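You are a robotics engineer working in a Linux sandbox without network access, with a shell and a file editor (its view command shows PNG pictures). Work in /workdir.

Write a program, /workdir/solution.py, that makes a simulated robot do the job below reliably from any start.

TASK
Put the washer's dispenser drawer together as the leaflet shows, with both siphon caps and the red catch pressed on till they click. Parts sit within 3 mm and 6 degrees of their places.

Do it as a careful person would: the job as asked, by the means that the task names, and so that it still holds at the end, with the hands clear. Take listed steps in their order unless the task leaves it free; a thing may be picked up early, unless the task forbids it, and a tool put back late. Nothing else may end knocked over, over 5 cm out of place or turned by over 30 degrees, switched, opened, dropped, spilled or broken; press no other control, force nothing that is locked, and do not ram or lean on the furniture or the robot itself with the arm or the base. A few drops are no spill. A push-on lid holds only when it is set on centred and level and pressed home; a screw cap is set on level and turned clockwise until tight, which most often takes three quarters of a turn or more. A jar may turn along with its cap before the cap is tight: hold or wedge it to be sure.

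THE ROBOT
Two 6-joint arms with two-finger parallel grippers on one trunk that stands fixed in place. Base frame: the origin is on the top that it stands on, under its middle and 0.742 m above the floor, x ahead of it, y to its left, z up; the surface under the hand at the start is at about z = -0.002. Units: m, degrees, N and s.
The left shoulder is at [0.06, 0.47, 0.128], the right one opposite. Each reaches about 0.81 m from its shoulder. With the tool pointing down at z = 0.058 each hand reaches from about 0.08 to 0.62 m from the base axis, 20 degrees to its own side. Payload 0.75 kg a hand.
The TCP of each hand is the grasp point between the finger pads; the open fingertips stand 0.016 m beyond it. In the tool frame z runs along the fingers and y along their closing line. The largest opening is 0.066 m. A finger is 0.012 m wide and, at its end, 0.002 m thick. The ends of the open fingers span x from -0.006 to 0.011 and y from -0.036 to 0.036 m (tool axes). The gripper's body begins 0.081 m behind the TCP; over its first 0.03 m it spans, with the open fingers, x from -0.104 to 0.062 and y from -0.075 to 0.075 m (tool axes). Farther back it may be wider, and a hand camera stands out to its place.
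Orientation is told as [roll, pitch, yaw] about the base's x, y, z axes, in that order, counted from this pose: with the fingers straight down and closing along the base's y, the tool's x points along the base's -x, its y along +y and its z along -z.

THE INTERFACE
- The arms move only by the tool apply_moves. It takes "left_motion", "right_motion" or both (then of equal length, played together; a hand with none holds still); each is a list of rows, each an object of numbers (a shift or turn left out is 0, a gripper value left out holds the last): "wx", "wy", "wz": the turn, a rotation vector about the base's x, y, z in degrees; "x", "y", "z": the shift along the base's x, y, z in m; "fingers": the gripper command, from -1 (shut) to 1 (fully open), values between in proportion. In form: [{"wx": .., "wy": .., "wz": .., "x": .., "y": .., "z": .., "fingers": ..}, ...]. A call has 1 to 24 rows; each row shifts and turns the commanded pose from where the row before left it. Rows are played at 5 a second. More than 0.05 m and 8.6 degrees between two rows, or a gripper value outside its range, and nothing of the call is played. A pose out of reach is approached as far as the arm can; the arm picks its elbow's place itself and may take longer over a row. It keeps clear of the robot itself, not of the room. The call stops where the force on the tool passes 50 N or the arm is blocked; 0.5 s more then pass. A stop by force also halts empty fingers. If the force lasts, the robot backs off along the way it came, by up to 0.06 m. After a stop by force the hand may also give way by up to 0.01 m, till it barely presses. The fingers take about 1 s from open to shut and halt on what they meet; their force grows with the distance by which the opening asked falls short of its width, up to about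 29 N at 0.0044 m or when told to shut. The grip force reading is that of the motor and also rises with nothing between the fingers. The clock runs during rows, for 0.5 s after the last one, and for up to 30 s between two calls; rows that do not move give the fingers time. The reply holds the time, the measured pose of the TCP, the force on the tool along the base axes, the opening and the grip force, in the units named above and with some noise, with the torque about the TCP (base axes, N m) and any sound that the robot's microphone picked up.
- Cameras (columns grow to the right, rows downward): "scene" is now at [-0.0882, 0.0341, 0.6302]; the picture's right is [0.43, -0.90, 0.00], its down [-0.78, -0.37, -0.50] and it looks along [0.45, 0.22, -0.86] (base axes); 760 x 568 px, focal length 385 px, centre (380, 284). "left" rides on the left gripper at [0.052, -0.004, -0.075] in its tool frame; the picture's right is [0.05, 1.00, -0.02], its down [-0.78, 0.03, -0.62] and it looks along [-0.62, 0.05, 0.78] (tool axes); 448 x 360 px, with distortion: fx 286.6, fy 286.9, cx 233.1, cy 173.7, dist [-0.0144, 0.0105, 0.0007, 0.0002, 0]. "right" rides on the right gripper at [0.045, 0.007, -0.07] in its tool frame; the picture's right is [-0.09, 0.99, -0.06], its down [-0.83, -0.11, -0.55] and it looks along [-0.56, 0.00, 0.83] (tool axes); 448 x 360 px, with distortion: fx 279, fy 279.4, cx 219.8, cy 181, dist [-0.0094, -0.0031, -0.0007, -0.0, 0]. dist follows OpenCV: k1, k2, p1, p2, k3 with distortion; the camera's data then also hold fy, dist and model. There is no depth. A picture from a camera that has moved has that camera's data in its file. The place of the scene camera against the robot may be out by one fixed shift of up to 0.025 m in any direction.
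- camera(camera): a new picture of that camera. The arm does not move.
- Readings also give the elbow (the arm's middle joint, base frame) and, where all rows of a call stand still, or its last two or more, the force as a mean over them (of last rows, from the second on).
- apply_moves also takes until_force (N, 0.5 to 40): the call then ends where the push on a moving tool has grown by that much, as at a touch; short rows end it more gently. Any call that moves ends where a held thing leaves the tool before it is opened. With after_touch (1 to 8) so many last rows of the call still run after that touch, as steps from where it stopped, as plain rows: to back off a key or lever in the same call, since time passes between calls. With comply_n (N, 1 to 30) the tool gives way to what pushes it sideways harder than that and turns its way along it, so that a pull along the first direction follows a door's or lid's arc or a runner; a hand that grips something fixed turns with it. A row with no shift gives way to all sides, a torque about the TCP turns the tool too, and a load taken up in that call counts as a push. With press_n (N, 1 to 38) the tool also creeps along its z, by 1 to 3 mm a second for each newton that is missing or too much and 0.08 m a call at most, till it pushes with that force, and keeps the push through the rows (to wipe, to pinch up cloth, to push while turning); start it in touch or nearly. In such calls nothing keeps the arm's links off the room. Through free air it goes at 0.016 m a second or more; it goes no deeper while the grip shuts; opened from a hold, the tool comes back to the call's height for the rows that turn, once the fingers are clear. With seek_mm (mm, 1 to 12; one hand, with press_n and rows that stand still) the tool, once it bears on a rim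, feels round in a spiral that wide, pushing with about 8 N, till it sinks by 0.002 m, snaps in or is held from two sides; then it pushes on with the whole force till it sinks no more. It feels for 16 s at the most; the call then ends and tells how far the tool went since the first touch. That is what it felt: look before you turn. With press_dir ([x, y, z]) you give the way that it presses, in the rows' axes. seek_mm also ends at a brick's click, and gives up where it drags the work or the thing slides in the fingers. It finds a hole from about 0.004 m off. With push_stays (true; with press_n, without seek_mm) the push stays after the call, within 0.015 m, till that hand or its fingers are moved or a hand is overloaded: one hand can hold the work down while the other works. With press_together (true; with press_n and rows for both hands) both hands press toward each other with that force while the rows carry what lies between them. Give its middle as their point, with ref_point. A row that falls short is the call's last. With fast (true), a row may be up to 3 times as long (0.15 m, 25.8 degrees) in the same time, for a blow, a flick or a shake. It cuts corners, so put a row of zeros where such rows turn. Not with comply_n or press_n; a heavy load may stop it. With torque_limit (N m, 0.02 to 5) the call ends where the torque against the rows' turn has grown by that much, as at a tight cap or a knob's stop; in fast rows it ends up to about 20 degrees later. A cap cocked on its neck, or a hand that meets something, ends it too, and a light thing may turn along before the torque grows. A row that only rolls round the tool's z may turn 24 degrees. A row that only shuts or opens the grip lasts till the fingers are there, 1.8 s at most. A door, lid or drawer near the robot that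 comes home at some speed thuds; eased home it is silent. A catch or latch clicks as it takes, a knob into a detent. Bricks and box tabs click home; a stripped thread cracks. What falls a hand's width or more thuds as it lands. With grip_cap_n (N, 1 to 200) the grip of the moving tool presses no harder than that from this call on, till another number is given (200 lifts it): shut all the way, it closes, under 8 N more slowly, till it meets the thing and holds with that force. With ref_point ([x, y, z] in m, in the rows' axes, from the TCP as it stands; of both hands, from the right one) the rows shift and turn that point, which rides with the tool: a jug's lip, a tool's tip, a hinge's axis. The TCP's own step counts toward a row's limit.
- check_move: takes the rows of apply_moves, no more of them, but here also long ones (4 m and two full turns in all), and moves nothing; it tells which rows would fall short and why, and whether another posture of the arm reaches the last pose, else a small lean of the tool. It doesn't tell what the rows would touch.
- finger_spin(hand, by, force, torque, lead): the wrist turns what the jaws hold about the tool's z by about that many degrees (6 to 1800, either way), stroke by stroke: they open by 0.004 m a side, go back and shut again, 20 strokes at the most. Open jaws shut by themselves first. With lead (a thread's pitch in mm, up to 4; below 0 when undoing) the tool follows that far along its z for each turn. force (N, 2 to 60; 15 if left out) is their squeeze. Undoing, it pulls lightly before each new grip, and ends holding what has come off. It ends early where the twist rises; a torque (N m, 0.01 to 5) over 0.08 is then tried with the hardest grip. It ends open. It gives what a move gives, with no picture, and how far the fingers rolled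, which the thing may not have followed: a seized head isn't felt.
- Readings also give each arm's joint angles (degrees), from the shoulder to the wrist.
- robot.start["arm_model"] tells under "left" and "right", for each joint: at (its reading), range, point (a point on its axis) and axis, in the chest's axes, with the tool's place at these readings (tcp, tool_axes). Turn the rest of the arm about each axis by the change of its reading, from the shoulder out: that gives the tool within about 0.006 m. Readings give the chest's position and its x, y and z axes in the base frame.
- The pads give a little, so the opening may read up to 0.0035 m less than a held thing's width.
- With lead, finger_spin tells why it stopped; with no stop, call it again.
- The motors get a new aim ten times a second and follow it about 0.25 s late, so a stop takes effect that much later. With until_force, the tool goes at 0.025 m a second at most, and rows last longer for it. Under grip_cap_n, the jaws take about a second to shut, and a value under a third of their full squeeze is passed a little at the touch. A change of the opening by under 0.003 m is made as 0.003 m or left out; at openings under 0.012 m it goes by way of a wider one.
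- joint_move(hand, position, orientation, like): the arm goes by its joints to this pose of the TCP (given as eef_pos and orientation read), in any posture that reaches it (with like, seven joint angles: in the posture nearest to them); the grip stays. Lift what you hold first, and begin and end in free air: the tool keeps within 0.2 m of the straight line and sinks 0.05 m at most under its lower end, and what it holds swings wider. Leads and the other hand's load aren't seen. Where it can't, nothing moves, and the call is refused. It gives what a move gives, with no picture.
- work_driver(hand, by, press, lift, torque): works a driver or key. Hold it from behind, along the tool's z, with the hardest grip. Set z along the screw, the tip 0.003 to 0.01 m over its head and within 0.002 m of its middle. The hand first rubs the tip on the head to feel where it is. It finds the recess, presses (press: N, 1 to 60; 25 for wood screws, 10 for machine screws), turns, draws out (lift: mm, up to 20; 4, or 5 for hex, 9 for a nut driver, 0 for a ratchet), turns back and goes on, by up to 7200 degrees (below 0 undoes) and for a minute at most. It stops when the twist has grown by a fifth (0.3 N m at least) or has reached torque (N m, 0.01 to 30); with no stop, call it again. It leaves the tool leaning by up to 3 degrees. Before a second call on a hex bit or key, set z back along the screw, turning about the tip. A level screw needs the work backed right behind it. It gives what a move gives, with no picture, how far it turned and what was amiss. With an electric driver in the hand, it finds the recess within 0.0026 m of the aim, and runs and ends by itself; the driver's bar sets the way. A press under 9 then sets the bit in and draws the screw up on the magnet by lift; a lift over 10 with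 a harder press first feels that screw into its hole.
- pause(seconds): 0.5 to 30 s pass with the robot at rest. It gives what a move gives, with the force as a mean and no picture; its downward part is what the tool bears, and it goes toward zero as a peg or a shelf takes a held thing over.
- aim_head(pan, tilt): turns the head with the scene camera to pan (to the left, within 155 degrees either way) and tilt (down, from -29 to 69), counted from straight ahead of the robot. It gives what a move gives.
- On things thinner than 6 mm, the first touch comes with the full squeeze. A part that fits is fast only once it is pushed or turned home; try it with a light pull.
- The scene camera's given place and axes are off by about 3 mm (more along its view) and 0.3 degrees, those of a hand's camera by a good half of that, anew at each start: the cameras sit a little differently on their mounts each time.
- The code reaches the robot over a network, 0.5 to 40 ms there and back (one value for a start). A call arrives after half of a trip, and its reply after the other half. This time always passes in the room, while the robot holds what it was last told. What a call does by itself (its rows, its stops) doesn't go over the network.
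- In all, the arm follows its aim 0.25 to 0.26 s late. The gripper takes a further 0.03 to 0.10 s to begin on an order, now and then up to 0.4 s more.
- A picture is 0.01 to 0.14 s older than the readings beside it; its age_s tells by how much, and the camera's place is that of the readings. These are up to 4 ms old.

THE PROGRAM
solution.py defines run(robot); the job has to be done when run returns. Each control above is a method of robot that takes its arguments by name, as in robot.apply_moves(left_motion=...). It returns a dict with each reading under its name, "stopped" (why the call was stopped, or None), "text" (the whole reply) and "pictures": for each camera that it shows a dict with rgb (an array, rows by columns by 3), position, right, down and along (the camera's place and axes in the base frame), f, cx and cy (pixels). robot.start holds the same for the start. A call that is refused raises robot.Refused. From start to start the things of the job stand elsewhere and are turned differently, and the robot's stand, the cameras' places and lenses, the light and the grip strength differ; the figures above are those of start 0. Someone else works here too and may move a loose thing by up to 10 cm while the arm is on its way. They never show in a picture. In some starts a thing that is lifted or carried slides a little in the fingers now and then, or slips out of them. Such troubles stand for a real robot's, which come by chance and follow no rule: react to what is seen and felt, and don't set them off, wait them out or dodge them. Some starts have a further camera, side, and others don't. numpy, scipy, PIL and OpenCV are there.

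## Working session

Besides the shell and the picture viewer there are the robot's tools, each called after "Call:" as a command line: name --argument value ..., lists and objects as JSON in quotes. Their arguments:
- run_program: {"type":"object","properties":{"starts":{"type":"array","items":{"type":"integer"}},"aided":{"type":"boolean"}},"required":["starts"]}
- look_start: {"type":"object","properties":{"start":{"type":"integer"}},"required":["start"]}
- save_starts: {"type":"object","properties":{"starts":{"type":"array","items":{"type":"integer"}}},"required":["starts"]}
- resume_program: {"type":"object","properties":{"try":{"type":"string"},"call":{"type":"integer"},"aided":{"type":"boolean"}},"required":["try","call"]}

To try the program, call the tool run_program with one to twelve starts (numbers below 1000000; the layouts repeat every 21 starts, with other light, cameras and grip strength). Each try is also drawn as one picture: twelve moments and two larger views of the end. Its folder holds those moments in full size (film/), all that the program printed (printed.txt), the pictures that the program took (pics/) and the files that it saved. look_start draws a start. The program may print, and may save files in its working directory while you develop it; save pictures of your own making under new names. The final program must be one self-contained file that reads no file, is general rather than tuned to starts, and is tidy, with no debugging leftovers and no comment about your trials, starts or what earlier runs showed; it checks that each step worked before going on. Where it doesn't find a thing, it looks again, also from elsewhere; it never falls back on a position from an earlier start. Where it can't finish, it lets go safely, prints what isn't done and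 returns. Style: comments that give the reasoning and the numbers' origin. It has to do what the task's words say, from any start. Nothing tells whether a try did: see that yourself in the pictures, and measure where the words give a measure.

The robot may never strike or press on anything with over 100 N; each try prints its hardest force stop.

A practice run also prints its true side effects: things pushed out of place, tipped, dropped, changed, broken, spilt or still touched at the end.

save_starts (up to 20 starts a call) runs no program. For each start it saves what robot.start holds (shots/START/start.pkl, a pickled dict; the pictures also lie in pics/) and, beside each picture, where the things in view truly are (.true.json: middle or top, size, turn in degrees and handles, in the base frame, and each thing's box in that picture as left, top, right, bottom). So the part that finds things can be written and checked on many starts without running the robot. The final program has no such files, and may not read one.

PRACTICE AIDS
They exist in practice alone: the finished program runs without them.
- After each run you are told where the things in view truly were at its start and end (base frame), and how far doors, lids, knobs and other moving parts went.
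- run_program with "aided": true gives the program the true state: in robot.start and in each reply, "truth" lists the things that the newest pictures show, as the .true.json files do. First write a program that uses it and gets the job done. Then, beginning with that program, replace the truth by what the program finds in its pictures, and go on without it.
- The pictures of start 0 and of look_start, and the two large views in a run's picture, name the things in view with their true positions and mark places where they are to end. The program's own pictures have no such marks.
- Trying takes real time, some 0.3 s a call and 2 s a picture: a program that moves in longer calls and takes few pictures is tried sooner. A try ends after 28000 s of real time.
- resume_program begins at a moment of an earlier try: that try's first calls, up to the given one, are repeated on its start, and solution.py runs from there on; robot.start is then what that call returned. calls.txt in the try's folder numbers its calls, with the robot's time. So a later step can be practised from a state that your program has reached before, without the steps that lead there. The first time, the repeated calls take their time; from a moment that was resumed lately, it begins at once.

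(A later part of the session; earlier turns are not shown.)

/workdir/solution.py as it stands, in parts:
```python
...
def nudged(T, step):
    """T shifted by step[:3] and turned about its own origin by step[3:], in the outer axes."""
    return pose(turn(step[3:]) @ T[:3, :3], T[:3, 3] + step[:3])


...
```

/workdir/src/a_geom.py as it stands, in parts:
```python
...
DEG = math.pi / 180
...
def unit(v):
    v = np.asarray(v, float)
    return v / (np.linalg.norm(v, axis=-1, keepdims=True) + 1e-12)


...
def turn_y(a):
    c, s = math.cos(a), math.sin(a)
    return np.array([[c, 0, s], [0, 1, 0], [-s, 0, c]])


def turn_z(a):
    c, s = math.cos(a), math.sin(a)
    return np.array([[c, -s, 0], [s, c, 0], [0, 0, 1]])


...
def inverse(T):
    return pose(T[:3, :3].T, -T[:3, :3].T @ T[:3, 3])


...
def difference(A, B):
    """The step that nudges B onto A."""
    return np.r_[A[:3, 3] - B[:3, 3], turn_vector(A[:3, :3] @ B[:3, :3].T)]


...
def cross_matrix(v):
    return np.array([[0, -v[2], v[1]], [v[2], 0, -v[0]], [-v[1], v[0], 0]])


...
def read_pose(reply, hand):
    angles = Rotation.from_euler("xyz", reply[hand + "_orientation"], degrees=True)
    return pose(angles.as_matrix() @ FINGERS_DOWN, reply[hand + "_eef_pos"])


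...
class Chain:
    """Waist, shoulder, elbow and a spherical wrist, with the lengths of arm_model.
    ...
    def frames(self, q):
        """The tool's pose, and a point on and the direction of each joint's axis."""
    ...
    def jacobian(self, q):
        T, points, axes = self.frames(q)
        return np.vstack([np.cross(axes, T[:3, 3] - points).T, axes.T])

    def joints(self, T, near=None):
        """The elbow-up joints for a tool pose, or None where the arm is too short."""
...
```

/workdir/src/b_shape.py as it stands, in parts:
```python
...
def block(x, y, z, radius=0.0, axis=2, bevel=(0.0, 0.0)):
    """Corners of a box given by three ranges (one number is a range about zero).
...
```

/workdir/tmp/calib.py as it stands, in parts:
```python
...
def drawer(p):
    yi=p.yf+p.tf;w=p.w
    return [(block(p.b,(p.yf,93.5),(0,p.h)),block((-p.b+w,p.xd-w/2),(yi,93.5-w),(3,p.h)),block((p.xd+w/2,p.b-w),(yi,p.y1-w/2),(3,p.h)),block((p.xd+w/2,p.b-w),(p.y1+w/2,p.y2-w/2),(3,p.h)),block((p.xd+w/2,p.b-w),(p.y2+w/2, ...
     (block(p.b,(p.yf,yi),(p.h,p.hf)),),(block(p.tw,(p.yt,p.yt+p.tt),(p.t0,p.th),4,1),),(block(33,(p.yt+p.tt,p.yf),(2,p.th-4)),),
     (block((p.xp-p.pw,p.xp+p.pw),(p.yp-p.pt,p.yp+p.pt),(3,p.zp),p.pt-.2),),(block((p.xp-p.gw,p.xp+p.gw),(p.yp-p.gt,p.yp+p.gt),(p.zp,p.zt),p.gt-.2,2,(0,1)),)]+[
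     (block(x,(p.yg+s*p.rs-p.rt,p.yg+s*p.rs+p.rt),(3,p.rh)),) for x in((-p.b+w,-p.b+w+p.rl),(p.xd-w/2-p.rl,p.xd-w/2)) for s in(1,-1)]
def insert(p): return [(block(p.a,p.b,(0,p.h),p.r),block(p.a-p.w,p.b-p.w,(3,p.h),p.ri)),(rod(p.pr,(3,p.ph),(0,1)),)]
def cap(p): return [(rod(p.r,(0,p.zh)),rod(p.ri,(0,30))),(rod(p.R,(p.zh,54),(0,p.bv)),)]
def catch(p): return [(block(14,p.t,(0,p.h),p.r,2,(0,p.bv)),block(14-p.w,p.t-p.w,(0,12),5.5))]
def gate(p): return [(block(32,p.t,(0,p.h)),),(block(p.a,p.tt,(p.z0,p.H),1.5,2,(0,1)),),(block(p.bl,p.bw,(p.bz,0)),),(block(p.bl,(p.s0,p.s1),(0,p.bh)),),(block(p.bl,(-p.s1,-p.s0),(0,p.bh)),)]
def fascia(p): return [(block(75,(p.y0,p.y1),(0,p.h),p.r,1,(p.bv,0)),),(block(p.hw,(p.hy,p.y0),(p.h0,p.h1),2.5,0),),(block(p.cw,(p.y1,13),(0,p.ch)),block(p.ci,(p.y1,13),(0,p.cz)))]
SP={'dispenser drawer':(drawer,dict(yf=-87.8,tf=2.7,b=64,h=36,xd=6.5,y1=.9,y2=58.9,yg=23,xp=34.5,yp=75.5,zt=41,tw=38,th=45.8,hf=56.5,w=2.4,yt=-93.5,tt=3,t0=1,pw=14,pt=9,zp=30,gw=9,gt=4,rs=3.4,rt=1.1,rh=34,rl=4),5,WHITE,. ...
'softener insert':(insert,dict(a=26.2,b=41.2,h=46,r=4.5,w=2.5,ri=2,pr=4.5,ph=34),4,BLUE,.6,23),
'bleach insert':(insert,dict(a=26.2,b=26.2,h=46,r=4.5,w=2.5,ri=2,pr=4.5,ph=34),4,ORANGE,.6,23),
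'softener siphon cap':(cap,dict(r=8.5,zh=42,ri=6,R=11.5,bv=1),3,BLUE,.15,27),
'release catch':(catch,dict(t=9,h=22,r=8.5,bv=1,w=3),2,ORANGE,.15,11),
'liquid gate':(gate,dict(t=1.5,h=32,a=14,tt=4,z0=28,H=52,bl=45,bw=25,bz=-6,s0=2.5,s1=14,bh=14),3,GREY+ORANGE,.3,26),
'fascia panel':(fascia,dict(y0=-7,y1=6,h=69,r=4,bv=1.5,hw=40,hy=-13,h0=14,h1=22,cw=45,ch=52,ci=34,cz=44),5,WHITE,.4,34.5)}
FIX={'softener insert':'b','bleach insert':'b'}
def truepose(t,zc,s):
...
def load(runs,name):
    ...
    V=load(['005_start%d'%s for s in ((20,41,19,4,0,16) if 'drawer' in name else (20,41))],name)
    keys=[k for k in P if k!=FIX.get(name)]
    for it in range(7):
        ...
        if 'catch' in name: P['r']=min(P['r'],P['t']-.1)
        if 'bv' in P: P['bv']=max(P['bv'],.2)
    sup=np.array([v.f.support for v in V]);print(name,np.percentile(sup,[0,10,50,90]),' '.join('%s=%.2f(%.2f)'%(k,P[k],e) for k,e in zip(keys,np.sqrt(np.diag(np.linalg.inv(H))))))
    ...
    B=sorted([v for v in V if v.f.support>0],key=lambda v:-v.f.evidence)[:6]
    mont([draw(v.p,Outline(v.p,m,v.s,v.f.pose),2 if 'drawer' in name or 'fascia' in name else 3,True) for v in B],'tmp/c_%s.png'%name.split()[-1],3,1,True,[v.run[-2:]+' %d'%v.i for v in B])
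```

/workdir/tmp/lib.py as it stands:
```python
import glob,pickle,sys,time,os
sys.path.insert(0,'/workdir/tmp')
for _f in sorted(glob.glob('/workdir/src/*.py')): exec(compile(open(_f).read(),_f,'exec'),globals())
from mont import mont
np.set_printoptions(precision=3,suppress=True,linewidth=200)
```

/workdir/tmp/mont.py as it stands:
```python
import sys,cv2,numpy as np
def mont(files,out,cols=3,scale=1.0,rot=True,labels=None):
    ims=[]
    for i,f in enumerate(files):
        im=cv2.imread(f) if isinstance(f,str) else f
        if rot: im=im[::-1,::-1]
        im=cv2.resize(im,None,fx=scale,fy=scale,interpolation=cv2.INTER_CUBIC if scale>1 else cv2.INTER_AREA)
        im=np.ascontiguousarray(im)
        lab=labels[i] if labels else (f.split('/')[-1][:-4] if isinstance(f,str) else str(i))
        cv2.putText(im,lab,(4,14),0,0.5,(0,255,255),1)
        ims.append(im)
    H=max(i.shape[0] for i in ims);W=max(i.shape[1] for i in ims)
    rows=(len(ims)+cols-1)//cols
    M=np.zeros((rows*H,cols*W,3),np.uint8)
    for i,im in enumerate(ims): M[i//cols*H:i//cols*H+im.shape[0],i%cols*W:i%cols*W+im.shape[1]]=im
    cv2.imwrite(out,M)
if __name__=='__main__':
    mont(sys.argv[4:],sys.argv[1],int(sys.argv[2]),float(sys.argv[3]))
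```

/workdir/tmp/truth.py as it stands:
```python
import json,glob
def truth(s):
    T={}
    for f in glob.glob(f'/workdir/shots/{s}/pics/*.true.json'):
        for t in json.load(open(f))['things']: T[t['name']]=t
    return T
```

View /workdir/tmp/c_drawer.png

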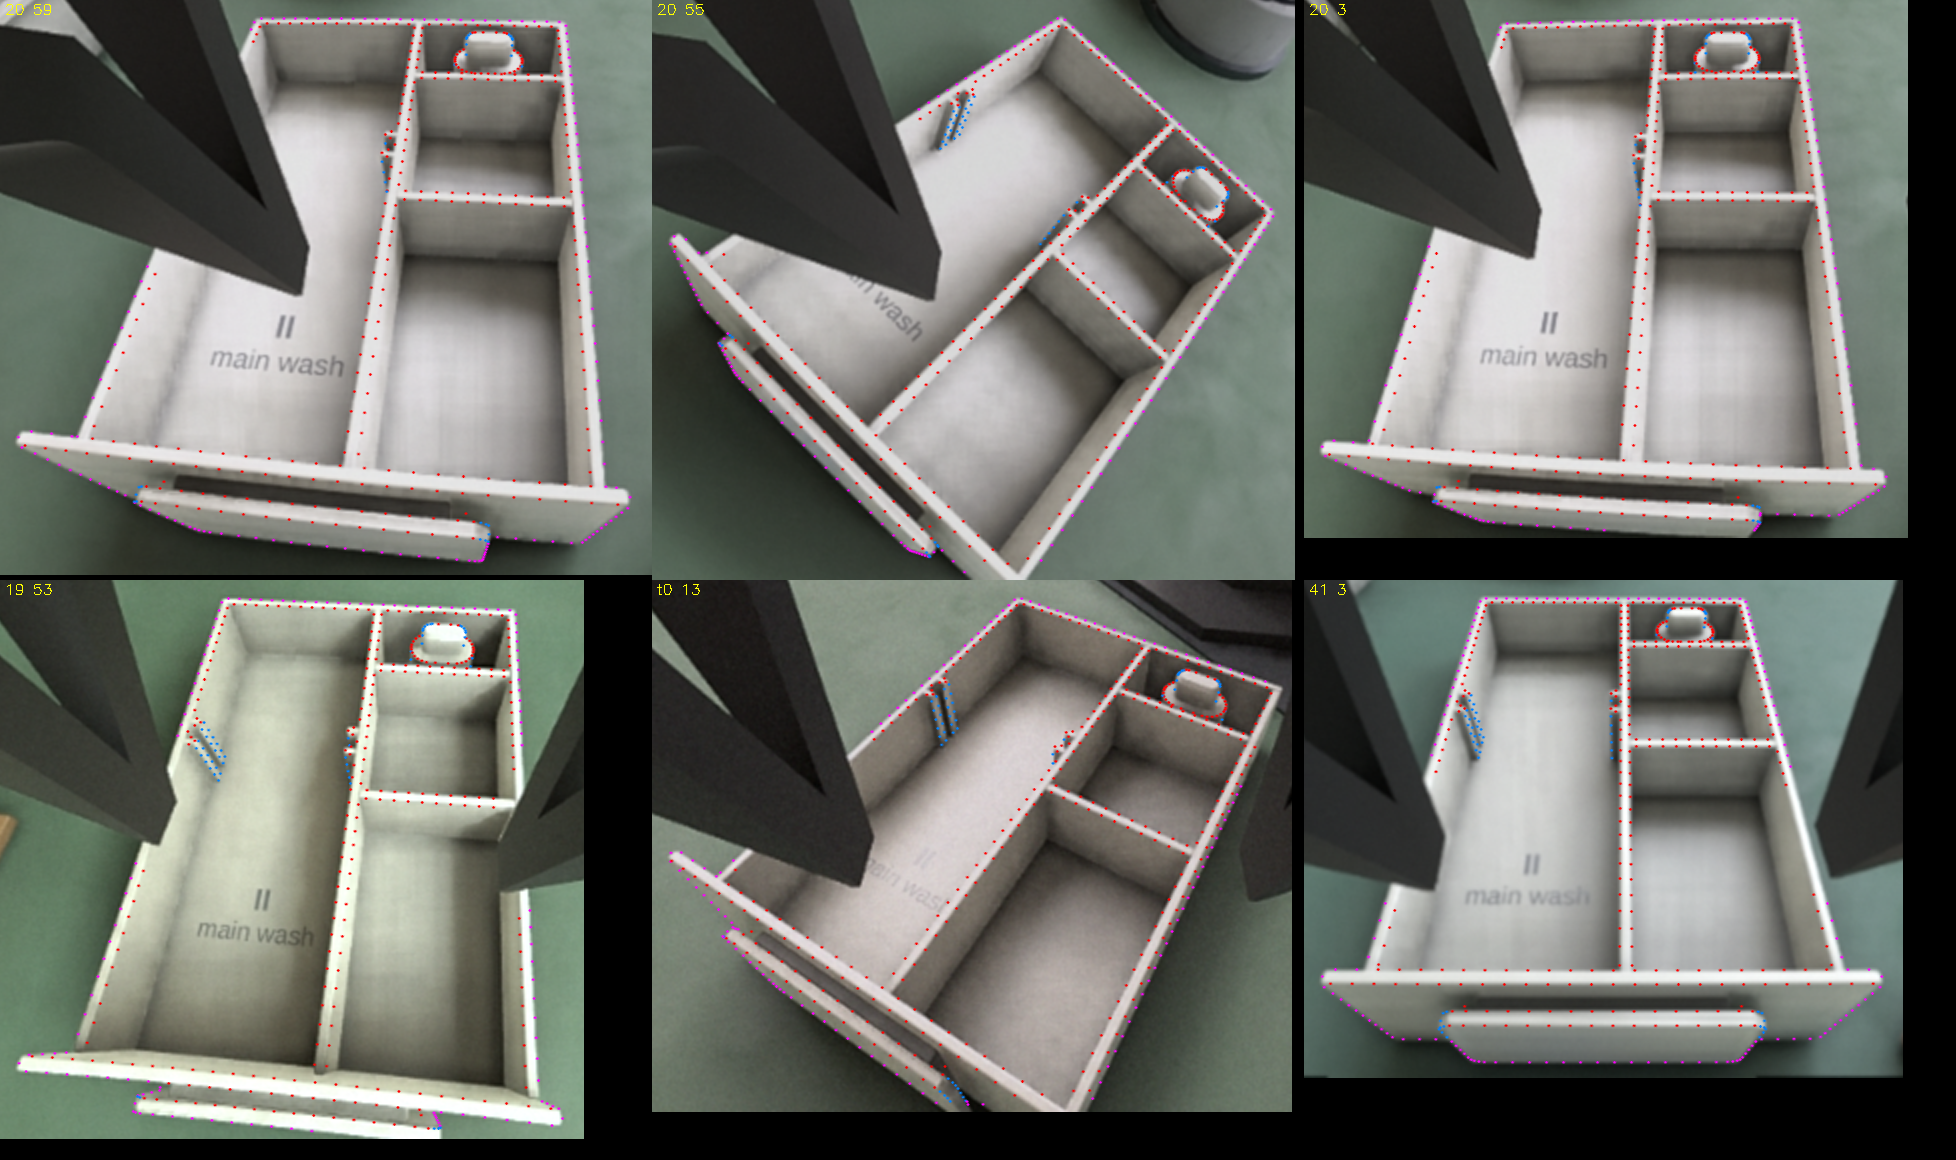

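```bash
cd /workdir; python - <<'E'
s=open('tmp/calib.py').read()
s=s.replace("block(p.b,(p.yf,93.5),(0,p.h))","block(p.b,(p.yf,93.5),(0,p.h),bevel=(p.bv,0))").replace("block(33,(p.yt+p.tt,p.yf),(2,p.th-4))","block(30,(p.yt+p.tt,p.yf),(8,p.th-4))")
s=s.replace("dict(yf=-87.8,tf=2.7,b=64,h=36,xd=6.5,y1=.9,y2=58.9,yg=23,xp=34.5,yp=75.5,zt=41,tw=38,th=45.8,hf=56.5,w=2.4,yt=-93.5,tt=3,t0=1,pw=14,pt=9,zp=30,gw=9,gt=4,rs=3.4,rt=1.1,rh=34,rl=4)","dict(yf=-86.5,tf=3,b=64,h=36,xd=5.5,y1=2,y2=59,yg=23.5,xp=34,yp=75.5,zt=41,tw=38,th=50,hf=56,w=3,yt=-93.5,tt=3,t0=8,pw=13,pt=8,zp=30,gw=9,gt=4,rs=4.2,rt=1.5,rh=36,rl=4,bv=1)")
s=s.replace("(0,p.h),p.r),block(p.a-p.w,p.b-p.w,(3,p.h),p.ri)),(rod(p.pr,(3,p.ph),(0,1)),)","(0,p.h),p.r,2,(p.bv,0)),block(p.a-p.w,p.b-p.w,(3,p.h),p.ri)),(rod(p.pr,(3,p.ph),(0,p.pb)),)").replace("r=4.5,w=2.5,ri=2,pr=4.5,ph=34","r=6,w=3,ri=3,pr=5,ph=36,bv=2,pb=1.5")
s=s.replace("FIX={'softener insert':'b','bleach insert':'b'}","FIX={'softener insert':('b','h'),'bleach insert':('b','h'),'dispenser drawer':('yf','hf'),'liquid gate':('H',),'fascia panel':('y1',)}").replace("k!=FIX.get(name)","k not in FIX.get(name,())")
s=s.replace("(block(p.bl,p.bw,(p.bz,0)),),(block(p.bl,(p.s0,p.s1),(0,p.bh)),),(block(p.bl,(-p.s1,-p.s0),(0,p.bh)),)","(block(p.bl,p.bw,(p.bz,p.b0)),),(block(p.bl,(p.s0,p.s1),(p.b0,p.bh)),),(block(p.bl,(-p.s1,-p.s0),(p.b0,p.bh)),)").replace("bz=-6,","bz=-6,b0=0,")
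s=s.replace("(block(75,(p.y0,p.y1),(0,p.h),p.r,1,(p.bv,0)),)","(block(75,(p.y0,p.y1),(0,p.h),p.r,2,(p.bv,p.b2)),)").replace("y0=-7,y1=6,h=69,r=4,bv=1.5,hw=40,hy=-13,h0=14,h1=22,cw=45,ch=52,ci=34,cz=44","y0=-8,y1=5.5,h=69,r=3,bv=1,b2=.5,hw=38,hy=-13,h0=12,h1=20,cw=44.5,ch=50,ci=31,cz=45,cy=13").replace("(p.y1,13)","(p.y1,p.cy)").replace("if 'bv' in P: P['bv']=max(P['bv'],.2)","for k in('bv','b2','pb'):\n            if k in P: P[k]=max(P[k],.2)")
s=s.replace("r=8.5,zh=42,ri=6,R=11.5","r=9,zh=42,ri=6,R=12")
s=s.replace("[:6]\n","[:8]\n").replace("2 if 'drawer' in name or 'fascia' in name else 3","1.6 if 'drawer' in name or 'fascia' in name else 2").replace("name.split()[-1],3,1","name.split()[-1],4,1")
open('tmp/calib.py','w').write(s)
E
export OMP_NUM_THREADS=1 OPENBLAS_NUM_THREADS=1; python tmp/calib.py drawer & python tmp/calib.py insert,cap,catch,gate,fascia; wait
cat > tmp/errs.py <<'E'
from lib import *
F=pickle.load(open('tmp/fits_drawer.pkl','rb'))
for run,h in(('005_start20','left'),('005_start4','left')):
    print(run,h)
    for f in [f for f in F if f['run']==run and f['h']==h and f['sup']>.7][:14]:
        Tt=f['W']@inverse(f['pose'])@inverse(f['M']);d=difference(Tt,f['told']@inverse(f['M']))
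        print(np.delete(f['rep'][h+'_joint angles'],2).round(),(d[:3]*1e3).round(1),(d[3:]/DEG).round(1))
E
python tmp/errs.py
```

```text
softener insert [0.744 0.75  0.862 0.895] a=26.25(0.03) r=6.00(0.00) w=3.21(0.04) ri=3.08(0.26) pr=4.76(0.16) ph=35.99(1.02) bv=2.60(0.17) pb=1.51(1.02)
bleach insert [0.863 0.886 0.924 0.955] a=26.22(0.03) r=6.00(0.00) w=3.34(0.04) ri=2.91(0.26) pr=4.96(0.14) ph=36.62(1.01) bv=2.36(0.19) pb=2.23(1.02)
softener siphon cap [0.854 0.861 0.889 0.908] r=8.97(0.04) zh=42.10(0.22) ri=6.00(0.00) R=12.29(0.30) bv=1.56(0.27)
release catch [0.849 0.854 0.931 0.955] t=9.16(0.25) h=22.06(0.18) r=9.06(0.42) bv=1.73(0.22) w=4.92(0.99)
liquid gate [0.666 0.692 0.751 0.823] t=1.64(0.06) h=31.73(0.18) a=13.96(0.08) tt=3.98(0.09) z0=26.90(0.80) bl=45.16(0.17) bw=25.21(0.10) bz=-4.14(0.33) b0=-1.20(0.31) s0=2.58(0.05) s1=14.16(0.07) bh=13.06(0.24)
fascia panel [0.642 0.694 0.785 0.912] y0=-8.31(0.06) h=67.81(0.44) r=2.95(0.21) bv=0.26(0.17) b2=2.57(0.44) hw=38.65(0.33) hy=-13.21(0.11) h0=11.54(0.42) h1=16.36(0.74) cw=44.07(0.13) ch=46.05(0.35) ci=30.67(0.18) cz=45.82(0.41) cy=12.77(0.06)
dispenser drawer [0.333 0.667 0.797 0.867] tf=3.05(0.01) b=64.10(0.01) h=35.88(0.03) xd=5.50(0.01) y1=1.93(0.02) y2=58.81(0.02) yg=23.46(0.03) xp=33.95(0.03) yp=75.45(0.02) zt=41.12(0.11) tw=37.74(0.04) th=50.06(0.03) w=3.35(0.01) yt=-93.54(0.01) tt=2.98(0.02) t0=8.24(0.07) pw=13.16(0.03) pt=8.06(0.03) zp=30.22(0.06) gw=8.70(0.09) gt=3.92(0.10) rs=4.23(0.02) rt=1.59(0.02) rh=35.91(0.06) rl=3.82(0.03) bv=1.28(0.05)
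005_start20 left
[  57.   10.   97.    0.   74. -107.] [-2.1  2.2  1.9] [-0.1  3.1  1.7]
[ 68.  17.  70.  13.  89. 107.] [0.2 7.9 3. ] [0.6 2.9 0.3]
[ 66.  41.  32.   0. 108. 162.] [-0.9  8.6  1.7] [0.5 3.1 0.1]
[ 46.  12.  92.  26.  67. 150.] [-0.8  3.4  4.8] [-0.8  3.2  0.6]
[ 70.  16.  90.   2.  75. 114.] [0.6 7.4 2.2] [0.5 3.2 1.6]
[  58.    2.   80.   -9.   89. -126.] [-3.7  1.6 -0.5] [0.2 3.2 0.7]
[ 65. -18. 110.   0.  88. -12.] [-0.5  2.1  3.3] [0.6 3.2 1. ]
[ 85. -41. 138. -27.  72. -36.] [-0.3  5.6 -1.2] [1.2 3.  2. ]
[ 67.  -2. 112.  -0.  71. -12.] [0.6 3.3 2.2] [0.6 3.  1.8]
[74. 20. 80.  3. 88. 94.] [1.3 7.8 2.8] [0.7 3.  1.2]
[  68.   -7.  121.  -22.   39. -135.] [ 2.1  7.2 -3.3] [0.8 2.8 2.5]
[  48.   24.   69.   10.   90. -152.] [-2.3  2.8  4. ] [-0.5  3.2  0.6]
[ 75.  -1. 103.   0.  79.  11.] [1.1 4.6 2.2] [1.  3.  1.5]
[ 70.  10. 101.   4.  79.  15.] [1.5 4.  3.1] [0.8 3.  1.7]
005_start4 left
[ 31. -25. 123.  -0.  76. -29.] [-3.1 -8.3  5. ] [-2.5 -0.8 -0.3]
[  27.   -9.  103.   -0.   51. -155.] [-1.8 -5.1  7.3] [-1.6 -1.5 -0.1]
[ 27.   4. 100.   6.  80. -56.] [-1.6 -6.7  1.6] [-2.9 -1.4  0.3]
[ 38.  -5. 119.  10.  56.   9.] [-0.9 -7.1  4.1] [-2.6 -0.9  0.8]
[ 18.   5.  88.  18. 105. -22.] [-1.  -6.9  2.3] [-3.  -1.7  0.4]
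[54. 20. 78.  0. 83. 90.] [-4.3 -7.7  1.1] [-3.4  0.5 -0.1]
[ 35. -15. 128.   1.  52. -38.] [-1.9 -6.9  4.7] [-2.3 -1.   0.4]
[ 25.   6. 102.  -0.  73. -77.] [-1.3 -5.5  1.1] [-2.7 -1.3  0.2]
[   3.  -18.  133.   28.   42. -136.] [1.3 2.3 7.2] [-0.6 -2.6  1.6]
[ 34.   8.  99.   0.  73. -55.] [-1.7 -7.   0.9] [-2.9 -0.7  0.2]
[ 58.   9. 103. -23.  44. 145.] [-4.8 -6.4  1.4] [-2.3  0.4 -0.2]
[ 42. -16. 107.  -0.  89.  -6.] [ -4.2 -10.7   3.9] [-2.7  0.  -0.5]
[ 50.  26.  78.   0.  78. 106.] [-4.  -7.   0.2] [-3.2  0.1 -0. ]
[55. 18. 81.  0. 82. 81.] [-4.3 -8.1  1.6] [-3.4  0.6 -0. ]
```

View /workdir/tmp/c_panel.png

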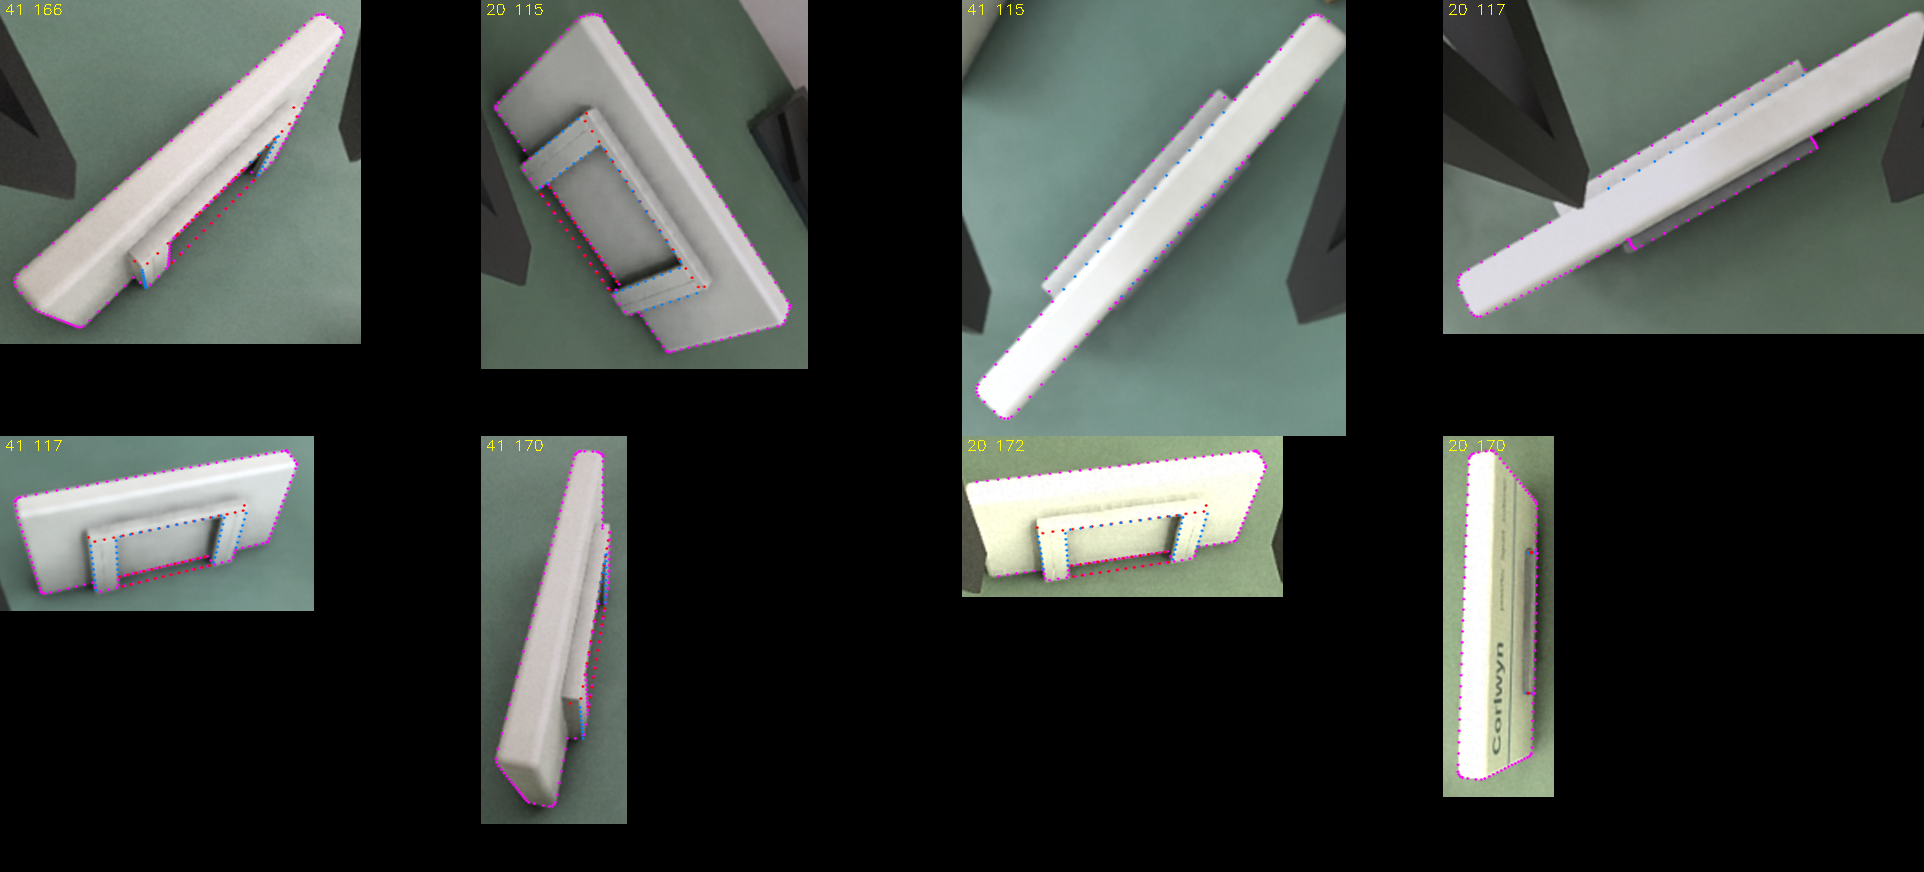

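```bash
cd /workdir; cat > tmp/errs.py <<'E'
from lib import *
F=[f for f in pickle.load(open('tmp/fits_drawer.pkl','rb')) if f['sup']>.65]
st=pickle.load(open('shots/0/start.pkl','rb'));CH={h:Chain(st,h) for h in('left','right')}
def grav(ch,q):
    T,P,A=ch.frames(q);ms=[(1,(P[1]+P[2])/2,.8),(2,(P[2]+P[3])/2,.75),(5,P[3]+T[:3,2]*.07-T[:3,0]*.012,.8)]
    return np.array([sum(m*np.cross(c-P[j],[0,0,-9.8])@A[j] for l,c,m in ms if j<=l) for j in range(6)])
for f in F:
    ch=CH[f['h']];R=f['told']@inverse(f['M']);q=f['q']=ch.joints(R);J=ch.jacobian(q);Tt=f['W']@inverse(f['pose'])@inverse(f['M'])
    f['d']=difference(Tt,R);p=R[:3,3]
    def about(c,Rm=np.eye(3)): return np.block([[Rm,-cross_matrix(p-c)@Rm],[np.zeros((3,3)),Rm]])
    A=about(f['W'][:3,3],(Tt@f['M'])[:3,:3]);f['C']=A@np.linalg.inv(f['info'])@A.T
    qc=ch.joints(read_pose({'a_orientation':f['cmd']['orientation'],'a_eef_pos':f['cmd']['position']},'a'),q);g=grav(ch,q);T,P,Ax=ch.frames(q);f['e']=qc-q;f['g']=g;f['J']=J
    f['B']=dict(off=J*2*DEG,cam=about(f['told'][:3,3],R[:3,:3])*np.r_[[.003]*3,[.3*DEG]*3],obj=about(f['W'][:3,3])[:,[0,1,2,5]]*[.0005,.0005,.0005,.4*DEG],sc=np.r_[(Tt@f['M'])[:3,3]-f['W'][:3,3],0,0,0][:,None]*.003,
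      grav=(J*g)[:,1:5]*[.2,.3,1,1]*DEG,back=J*np.tanh((qc-q)/(.2*DEG))*.3*DEG,gsign=(J*np.tanh(g/.05))[:,1:]*.3*DEG,base=about(ch.shoulder)*np.r_[[.004]*3,[1*DEG]*3],
      links=np.vstack([np.array([unit(P[2]-P[1]),Ax[3],Ax[5]]).T,np.zeros((3,3))])*.002,sin1=np.c_[J*np.sin(q),J*np.cos(q)]*.5*DEG,sin2=np.c_[J*np.sin(2*q),J*np.cos(2*q)]*.3*DEG,lin=J*q*.01,
      rotw=about(p,turn_z(q[0]))*np.r_[[.005]*3,[2*DEG]*3],rotb=about(p)[:,3:]*2*DEG,
      axes=np.c_[about(P[1],turn_z(q[0]))[:,3:],about(P[2],turn_z(q[0])@turn_y(q[1]))[:,3:],about(P[3],turn_z(q[0])@turn_y(q[1]+q[2]))[:,3:]]*.7*DEG)
G=sorted({(f['run'],f['h']) for f in F})
def ev(keys,show=False):
    ll=0;res=[]
    for g in G:
        S=[f for f in F if (f['run'],f['h'])==g]
        B=np.vstack([np.hstack([f['B'][k] for k in keys]) for f in S]);d=np.concatenate([f['d'] for f in S])
        from scipy.linalg import block_diag
        N=block_diag(*[f['C']+f['J']@f['J'].T*(.05*DEG)**2 for f in S]);K=B@B.T+N;a=np.linalg.solve(K,d);ll+=-.5*d@a-.5*np.linalg.slogdet(K)[1];x=B.T@a
        r=(d-B@x).reshape(-1,6);res.append(r)
        for f,rr in zip(S,r): f['r']=rr
        if show:
            i=0;o=''
            for k in keys:
                n=S[0]['B'][k].shape[1]
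                if k in show: o+=' %s %s'%(k,x[i:i+n].round(1))
                i+=n
            print(g[0][9:],g[1][0],len(S),o)
    r=np.vstack(res);return ll,(np.median(abs(r),0)*1.48*np.r_[[1e3]*3,[1/DEG]*3]).round(2)
if __name__=='__main__':
    keys=['off','cam','obj','sc'];print(keys,ev(keys))
    for it in range(6):
        c=sorted([(ev(keys+[k]),k) for k in F[0]['B'] if k not in keys],key=lambda x:-x[0][0]);keys.append(c[0][1]);print(c[0],[(k,round(v[0]-c[0][0][0])) for v,k in c[1:5]])
    ev(keys[:8],['off']+keys[4:7])
E
python tmp/errs.py
```

```text
['off', 'cam', 'obj', 'sc'] (np.float64(9214.551919717787), array([0.38, 0.44, 0.53, 0.12, 0.11, 0.07]))
((np.float64(9356.989716111988), array([0.36, 0.35, 0.39, 0.11, 0.1 , 0.06])), 'base') [('links', -48), ('rotw', -173), ('grav', -173), ('gsign', -189)]
((np.float64(9347.569515896197), array([0.34, 0.36, 0.38, 0.1 , 0.1 , 0.06])), 'links') [('grav', -22), ('gsign', -24), ('rotb', -45), ('axes', -62)]
((np.float64(9318.238871619007), array([0.34, 0.34, 0.4 , 0.1 , 0.1 , 0.06])), 'grav') [('gsign', -5), ('rotb', -20), ('axes', -41), ('rotw', -49)]
((np.float64(9280.188505151722), array([0.34, 0.33, 0.38, 0.1 , 0.1 , 0.06])), 'gsign') [('rotb', -10), ('lin', -33), ('rotw', -35), ('axes', -38)]
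((np.float64(9231.941770814805), array([0.34, 0.31, 0.34, 0.09, 0.1 , 0.06])), 'rotb') [('rotw', -24), ('lin', -25), ('axes', -25), ('sin1', -47)]
((np.float64(9170.614210109165), array([0.33, 0.3 , 0.32, 0.09, 0.09, 0.06])), 'rotw') [('lin', -13), ('axes', -18), ('sin1', -37), ('back', -45)]
0 l 30  off [ 0.2 -0.2  0.  -0.   0.4 -0.3] base [ 0.5 -0.4  0.1  0.1  0.1  0.1] links [-0.5 -0.5  0.1] grav [ 0.1  0.   0.1 -0.3]
0 r 12  off [ 0.2 -0.1  0.2  0.1 -1.1  0.7] base [ 0.1 -0.2  0.6 -1.2 -0.4  0.1] links [-0.1 -0.3 -0.4] grav [-0.1 -0.  -0.3 -0.1]
16 l 29  off [ 0.1 -0.1 -0.1 -1.  -0.6 -2. ] base [-0.8  0.5  0.5  0.2  0.4  0.1] links [-0.2 -0.3  0.2] grav [-0.1 -0.3  0.   0.3]
16 r 16  off [-0.2  0.1  0.1  0.7 -0.7  0.2] base [-0.5 -0.1  0.3  0.4 -0.1 -0.1] links [-0.5 -0.4 -0.1] grav [0.  0.  0.4 0.1]
19 l 27  off [-0.3  0.  -0.3  0.8 -0.8 -1.1] base [-1.  -0.3  0.5  0.4  0.5 -0.1] links [ 0.  -0.6 -0.2] grav [-0.2  0.1  0.1  0.1]
19 r 12  off [-0.  -0.5 -0.  -0.1  0.4 -1.2] base [ 0.8  0.5  0.2 -1.1  0.4 -0. ] links [-0.3 -0.8 -0.4] grav [ 0.   0.2 -0.1 -0.2]
20 l 30  off [ 0.4  0.2 -0.2 -1.4  0.9 -0.1] base [ 1.   0.5  0.4 -0.  -0.   0.2] links [-0.5 -0.1 -0.2] grav [-0.  -0.2  0.4 -0. ]
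20 r 12  off [-0.5 -0.1 -0.1  1.2  1.2 -0. ] base [ 0.7  0.1  0.1  0.2  0.3 -0.2] links [-0.3 -0.1 -0.8] grav [ 0.1 -0.   0.2  0.3]
4 l 30  off [ 0.3  0.2 -0.2 -1.1 -1.   0.8] base [-2.5  0.3  0.4  0.3  0.3  0.2] links [ 0.1 -0.2  0.2] grav [-0.2 -0.4 -0.4  0.3]
4 r 10  off [ 0.2 -0.2 -0.  -0.3 -0.5  0.2] base [0.3 0.1 0.2 0.  0.1 0.1] links [-0.4 -0.1  0.4] grav [ 0.2  0.1 -0.1  0. ]
41 l 29  off [ 0.4  0.4  0.2 -1.4  1.  -0.1] base [ 1.1 -0.   0.2 -0.2 -0.2  0.2] links [-0.8 -1.  -0.2] grav [-0.1 -1.   0.8 -0.1]
41 r 16  off [-0.4  0.   0.1  1.1  0.9 -0. ] base [ 0.8 -0.   1.4 -0.3  0.5 -0.2] links [-0.7 -1.  -0.7] grav [ 0.  -0.4  0.6  0.6]
```

```bash
cd /workdir
cat > tmp/sag.py <<'E'
from lib import *
from scipy.optimize import least_squares
def lever(ch,q):
    T,P,A=ch.frames(q);g=np.array([0,0,-1.])
    V=[(1,P[2]-P[1]),(2,P[3]-P[2]),(5,T[:3,2]*.1),(5,-T[:3,0]*.1)]
    return np.array([[np.cross(v,g)@A[j]*(j<=l) for l,v in V] for j in range(6)])
D=[]
for run in glob.glob('runs/00[56]_start*'):
    L=pickle.load(open(run+'/log.pkl','rb'));st=L[0][2];CH={h:Chain(st,h) for h in('left','right')};last={}
    for n,k,r in L:
        if n=='joint_move': h=k['hand'];C=read_pose({'a_orientation':k['orientation'],'a_eef_pos':k['position']},'a')
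        elif k.get('tag')=='step' and n=='apply_moves':
            h='left';m=k['left_motion'][0];C=nudged(C,np.array([m.get(a,0)*(DEG if a[0]=='w' else 1) for a in('x','y','z','wx','wy','wz')]))
        else: continue
        ch=CH[h];q=ch.joints(read_pose(r,h));qc=ch.joints(C,q)
        if h in last and q[4]>.4: D.append((q,qc-q,q-last[h],lever(ch,q),ch.jacobian(q),np.r_[r[h+'_force'],r[h+'_wrist_torque']],n=='joint_move'))
        last[h]=q
Q,E,M,LV,J,W,JM=[np.array(x) for x in zip(*D)]
# force reading = pinv(Jv^T) (kp e + gravity)
for mode in ('pinv','three','full'):
    A=np.array([np.linalg.pinv(j[:3].T) if mode=='pinv' else np.c_[np.linalg.inv(j[:3,:3].T),np.zeros((3,3))] if mode=='three' else np.linalg.inv(j.T)[:3] for j in J])
    f=lambda x:(np.einsum('nij,nj->ni',A,-(E*x[:6]+LV@x[6:]))-W[:,:3]).ravel()
    r=least_squares(f,[43,265,227,10,37,10,10,10,5,1],loss='soft_l1');print(mode,r.x.round(1),np.median(abs(r.fun))*1.48)
    if mode=='pinv': x=r.x
kp=np.array([43,265,227,10.4,37,10.4]);G=LV@x[6:]
for jm in (True,False):
  for j in range(6):
    m=(JM==jm)&(abs(M[:,j])>(3 if jm else .15)*DEG);s=np.sign(M[m,j]);X=np.c_[-G[m,j],s,s*abs(G[m,j])]
    r=least_squares(lambda c:X@c-E[m,j]/DEG,[0,0,0],loss='soft_l1',f_scale=.1);print(jm,j,m.sum(),r.x.round(3),'1/kp',round(57.3/kp[j],3),'res',(np.median(abs(r.fun))*1.48).round(3),'Gmax',abs(G[m,j]).max().round(2))
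E
python tmp/sag.py
```

```text
pinv [  27.6  105.4  269.9  -43.    46.4 2800.7    1.     3.5    6.8    7.6] 2.7730135054456695
three [   15.2    75.9    99.4 -1964.1   166.8   427.4     1.1     1.3    17.9     6.1] 2.786856108083321
full [  17.3   73.6   52.7   30.4  -96.8   -5.3    3.8    1.2 1030.8 1276.7] 2.4506839231576985
True 0 309 [0.    0.121 0.   ] 1/kp 1.333 res 0.11 Gmax 0.0
True 1 324 [ 0.515 -0.069  0.388] 1/kp 0.216 res 0.335 Gmax 2.19
True 2 348 [ 0.3    0.723 -0.123] 1/kp 0.252 res 0.231 Gmax 1.98
True 3 246 [ 0.122  0.299 -0.145] 1/kp 5.51 res 0.184 Gmax 1.0
True 4 315 [ 0.022  0.3   -0.081] 1/kp 1.549 res 0.178 Gmax 0.88
True 5 383 [0.079 0.252 0.082] 1/kp 5.51 res 0.182 Gmax 0.63
False 0 223 [0.    0.168 0.   ] 1/kp 1.333 res 0.12 Gmax 0.0
False 1 283 [ 0.643 -5.486  3.663] 1/kp 0.216 res 0.484 Gmax 1.76
False 2 460 [0.281 0.314 0.105] 1/kp 0.252 res 0.338 Gmax 1.64
False 3 145 [-0.008  0.012  0.287] 1/kp 5.51 res 0.149 Gmax 0.61
False 4 457 [0.007 0.194 0.013] 1/kp 1.549 res 0.223 Gmax 0.62
False 5 320 [-6.049  0.113  2.13 ] 1/kp 5.51 res 0.198 Gmax 0.03
```

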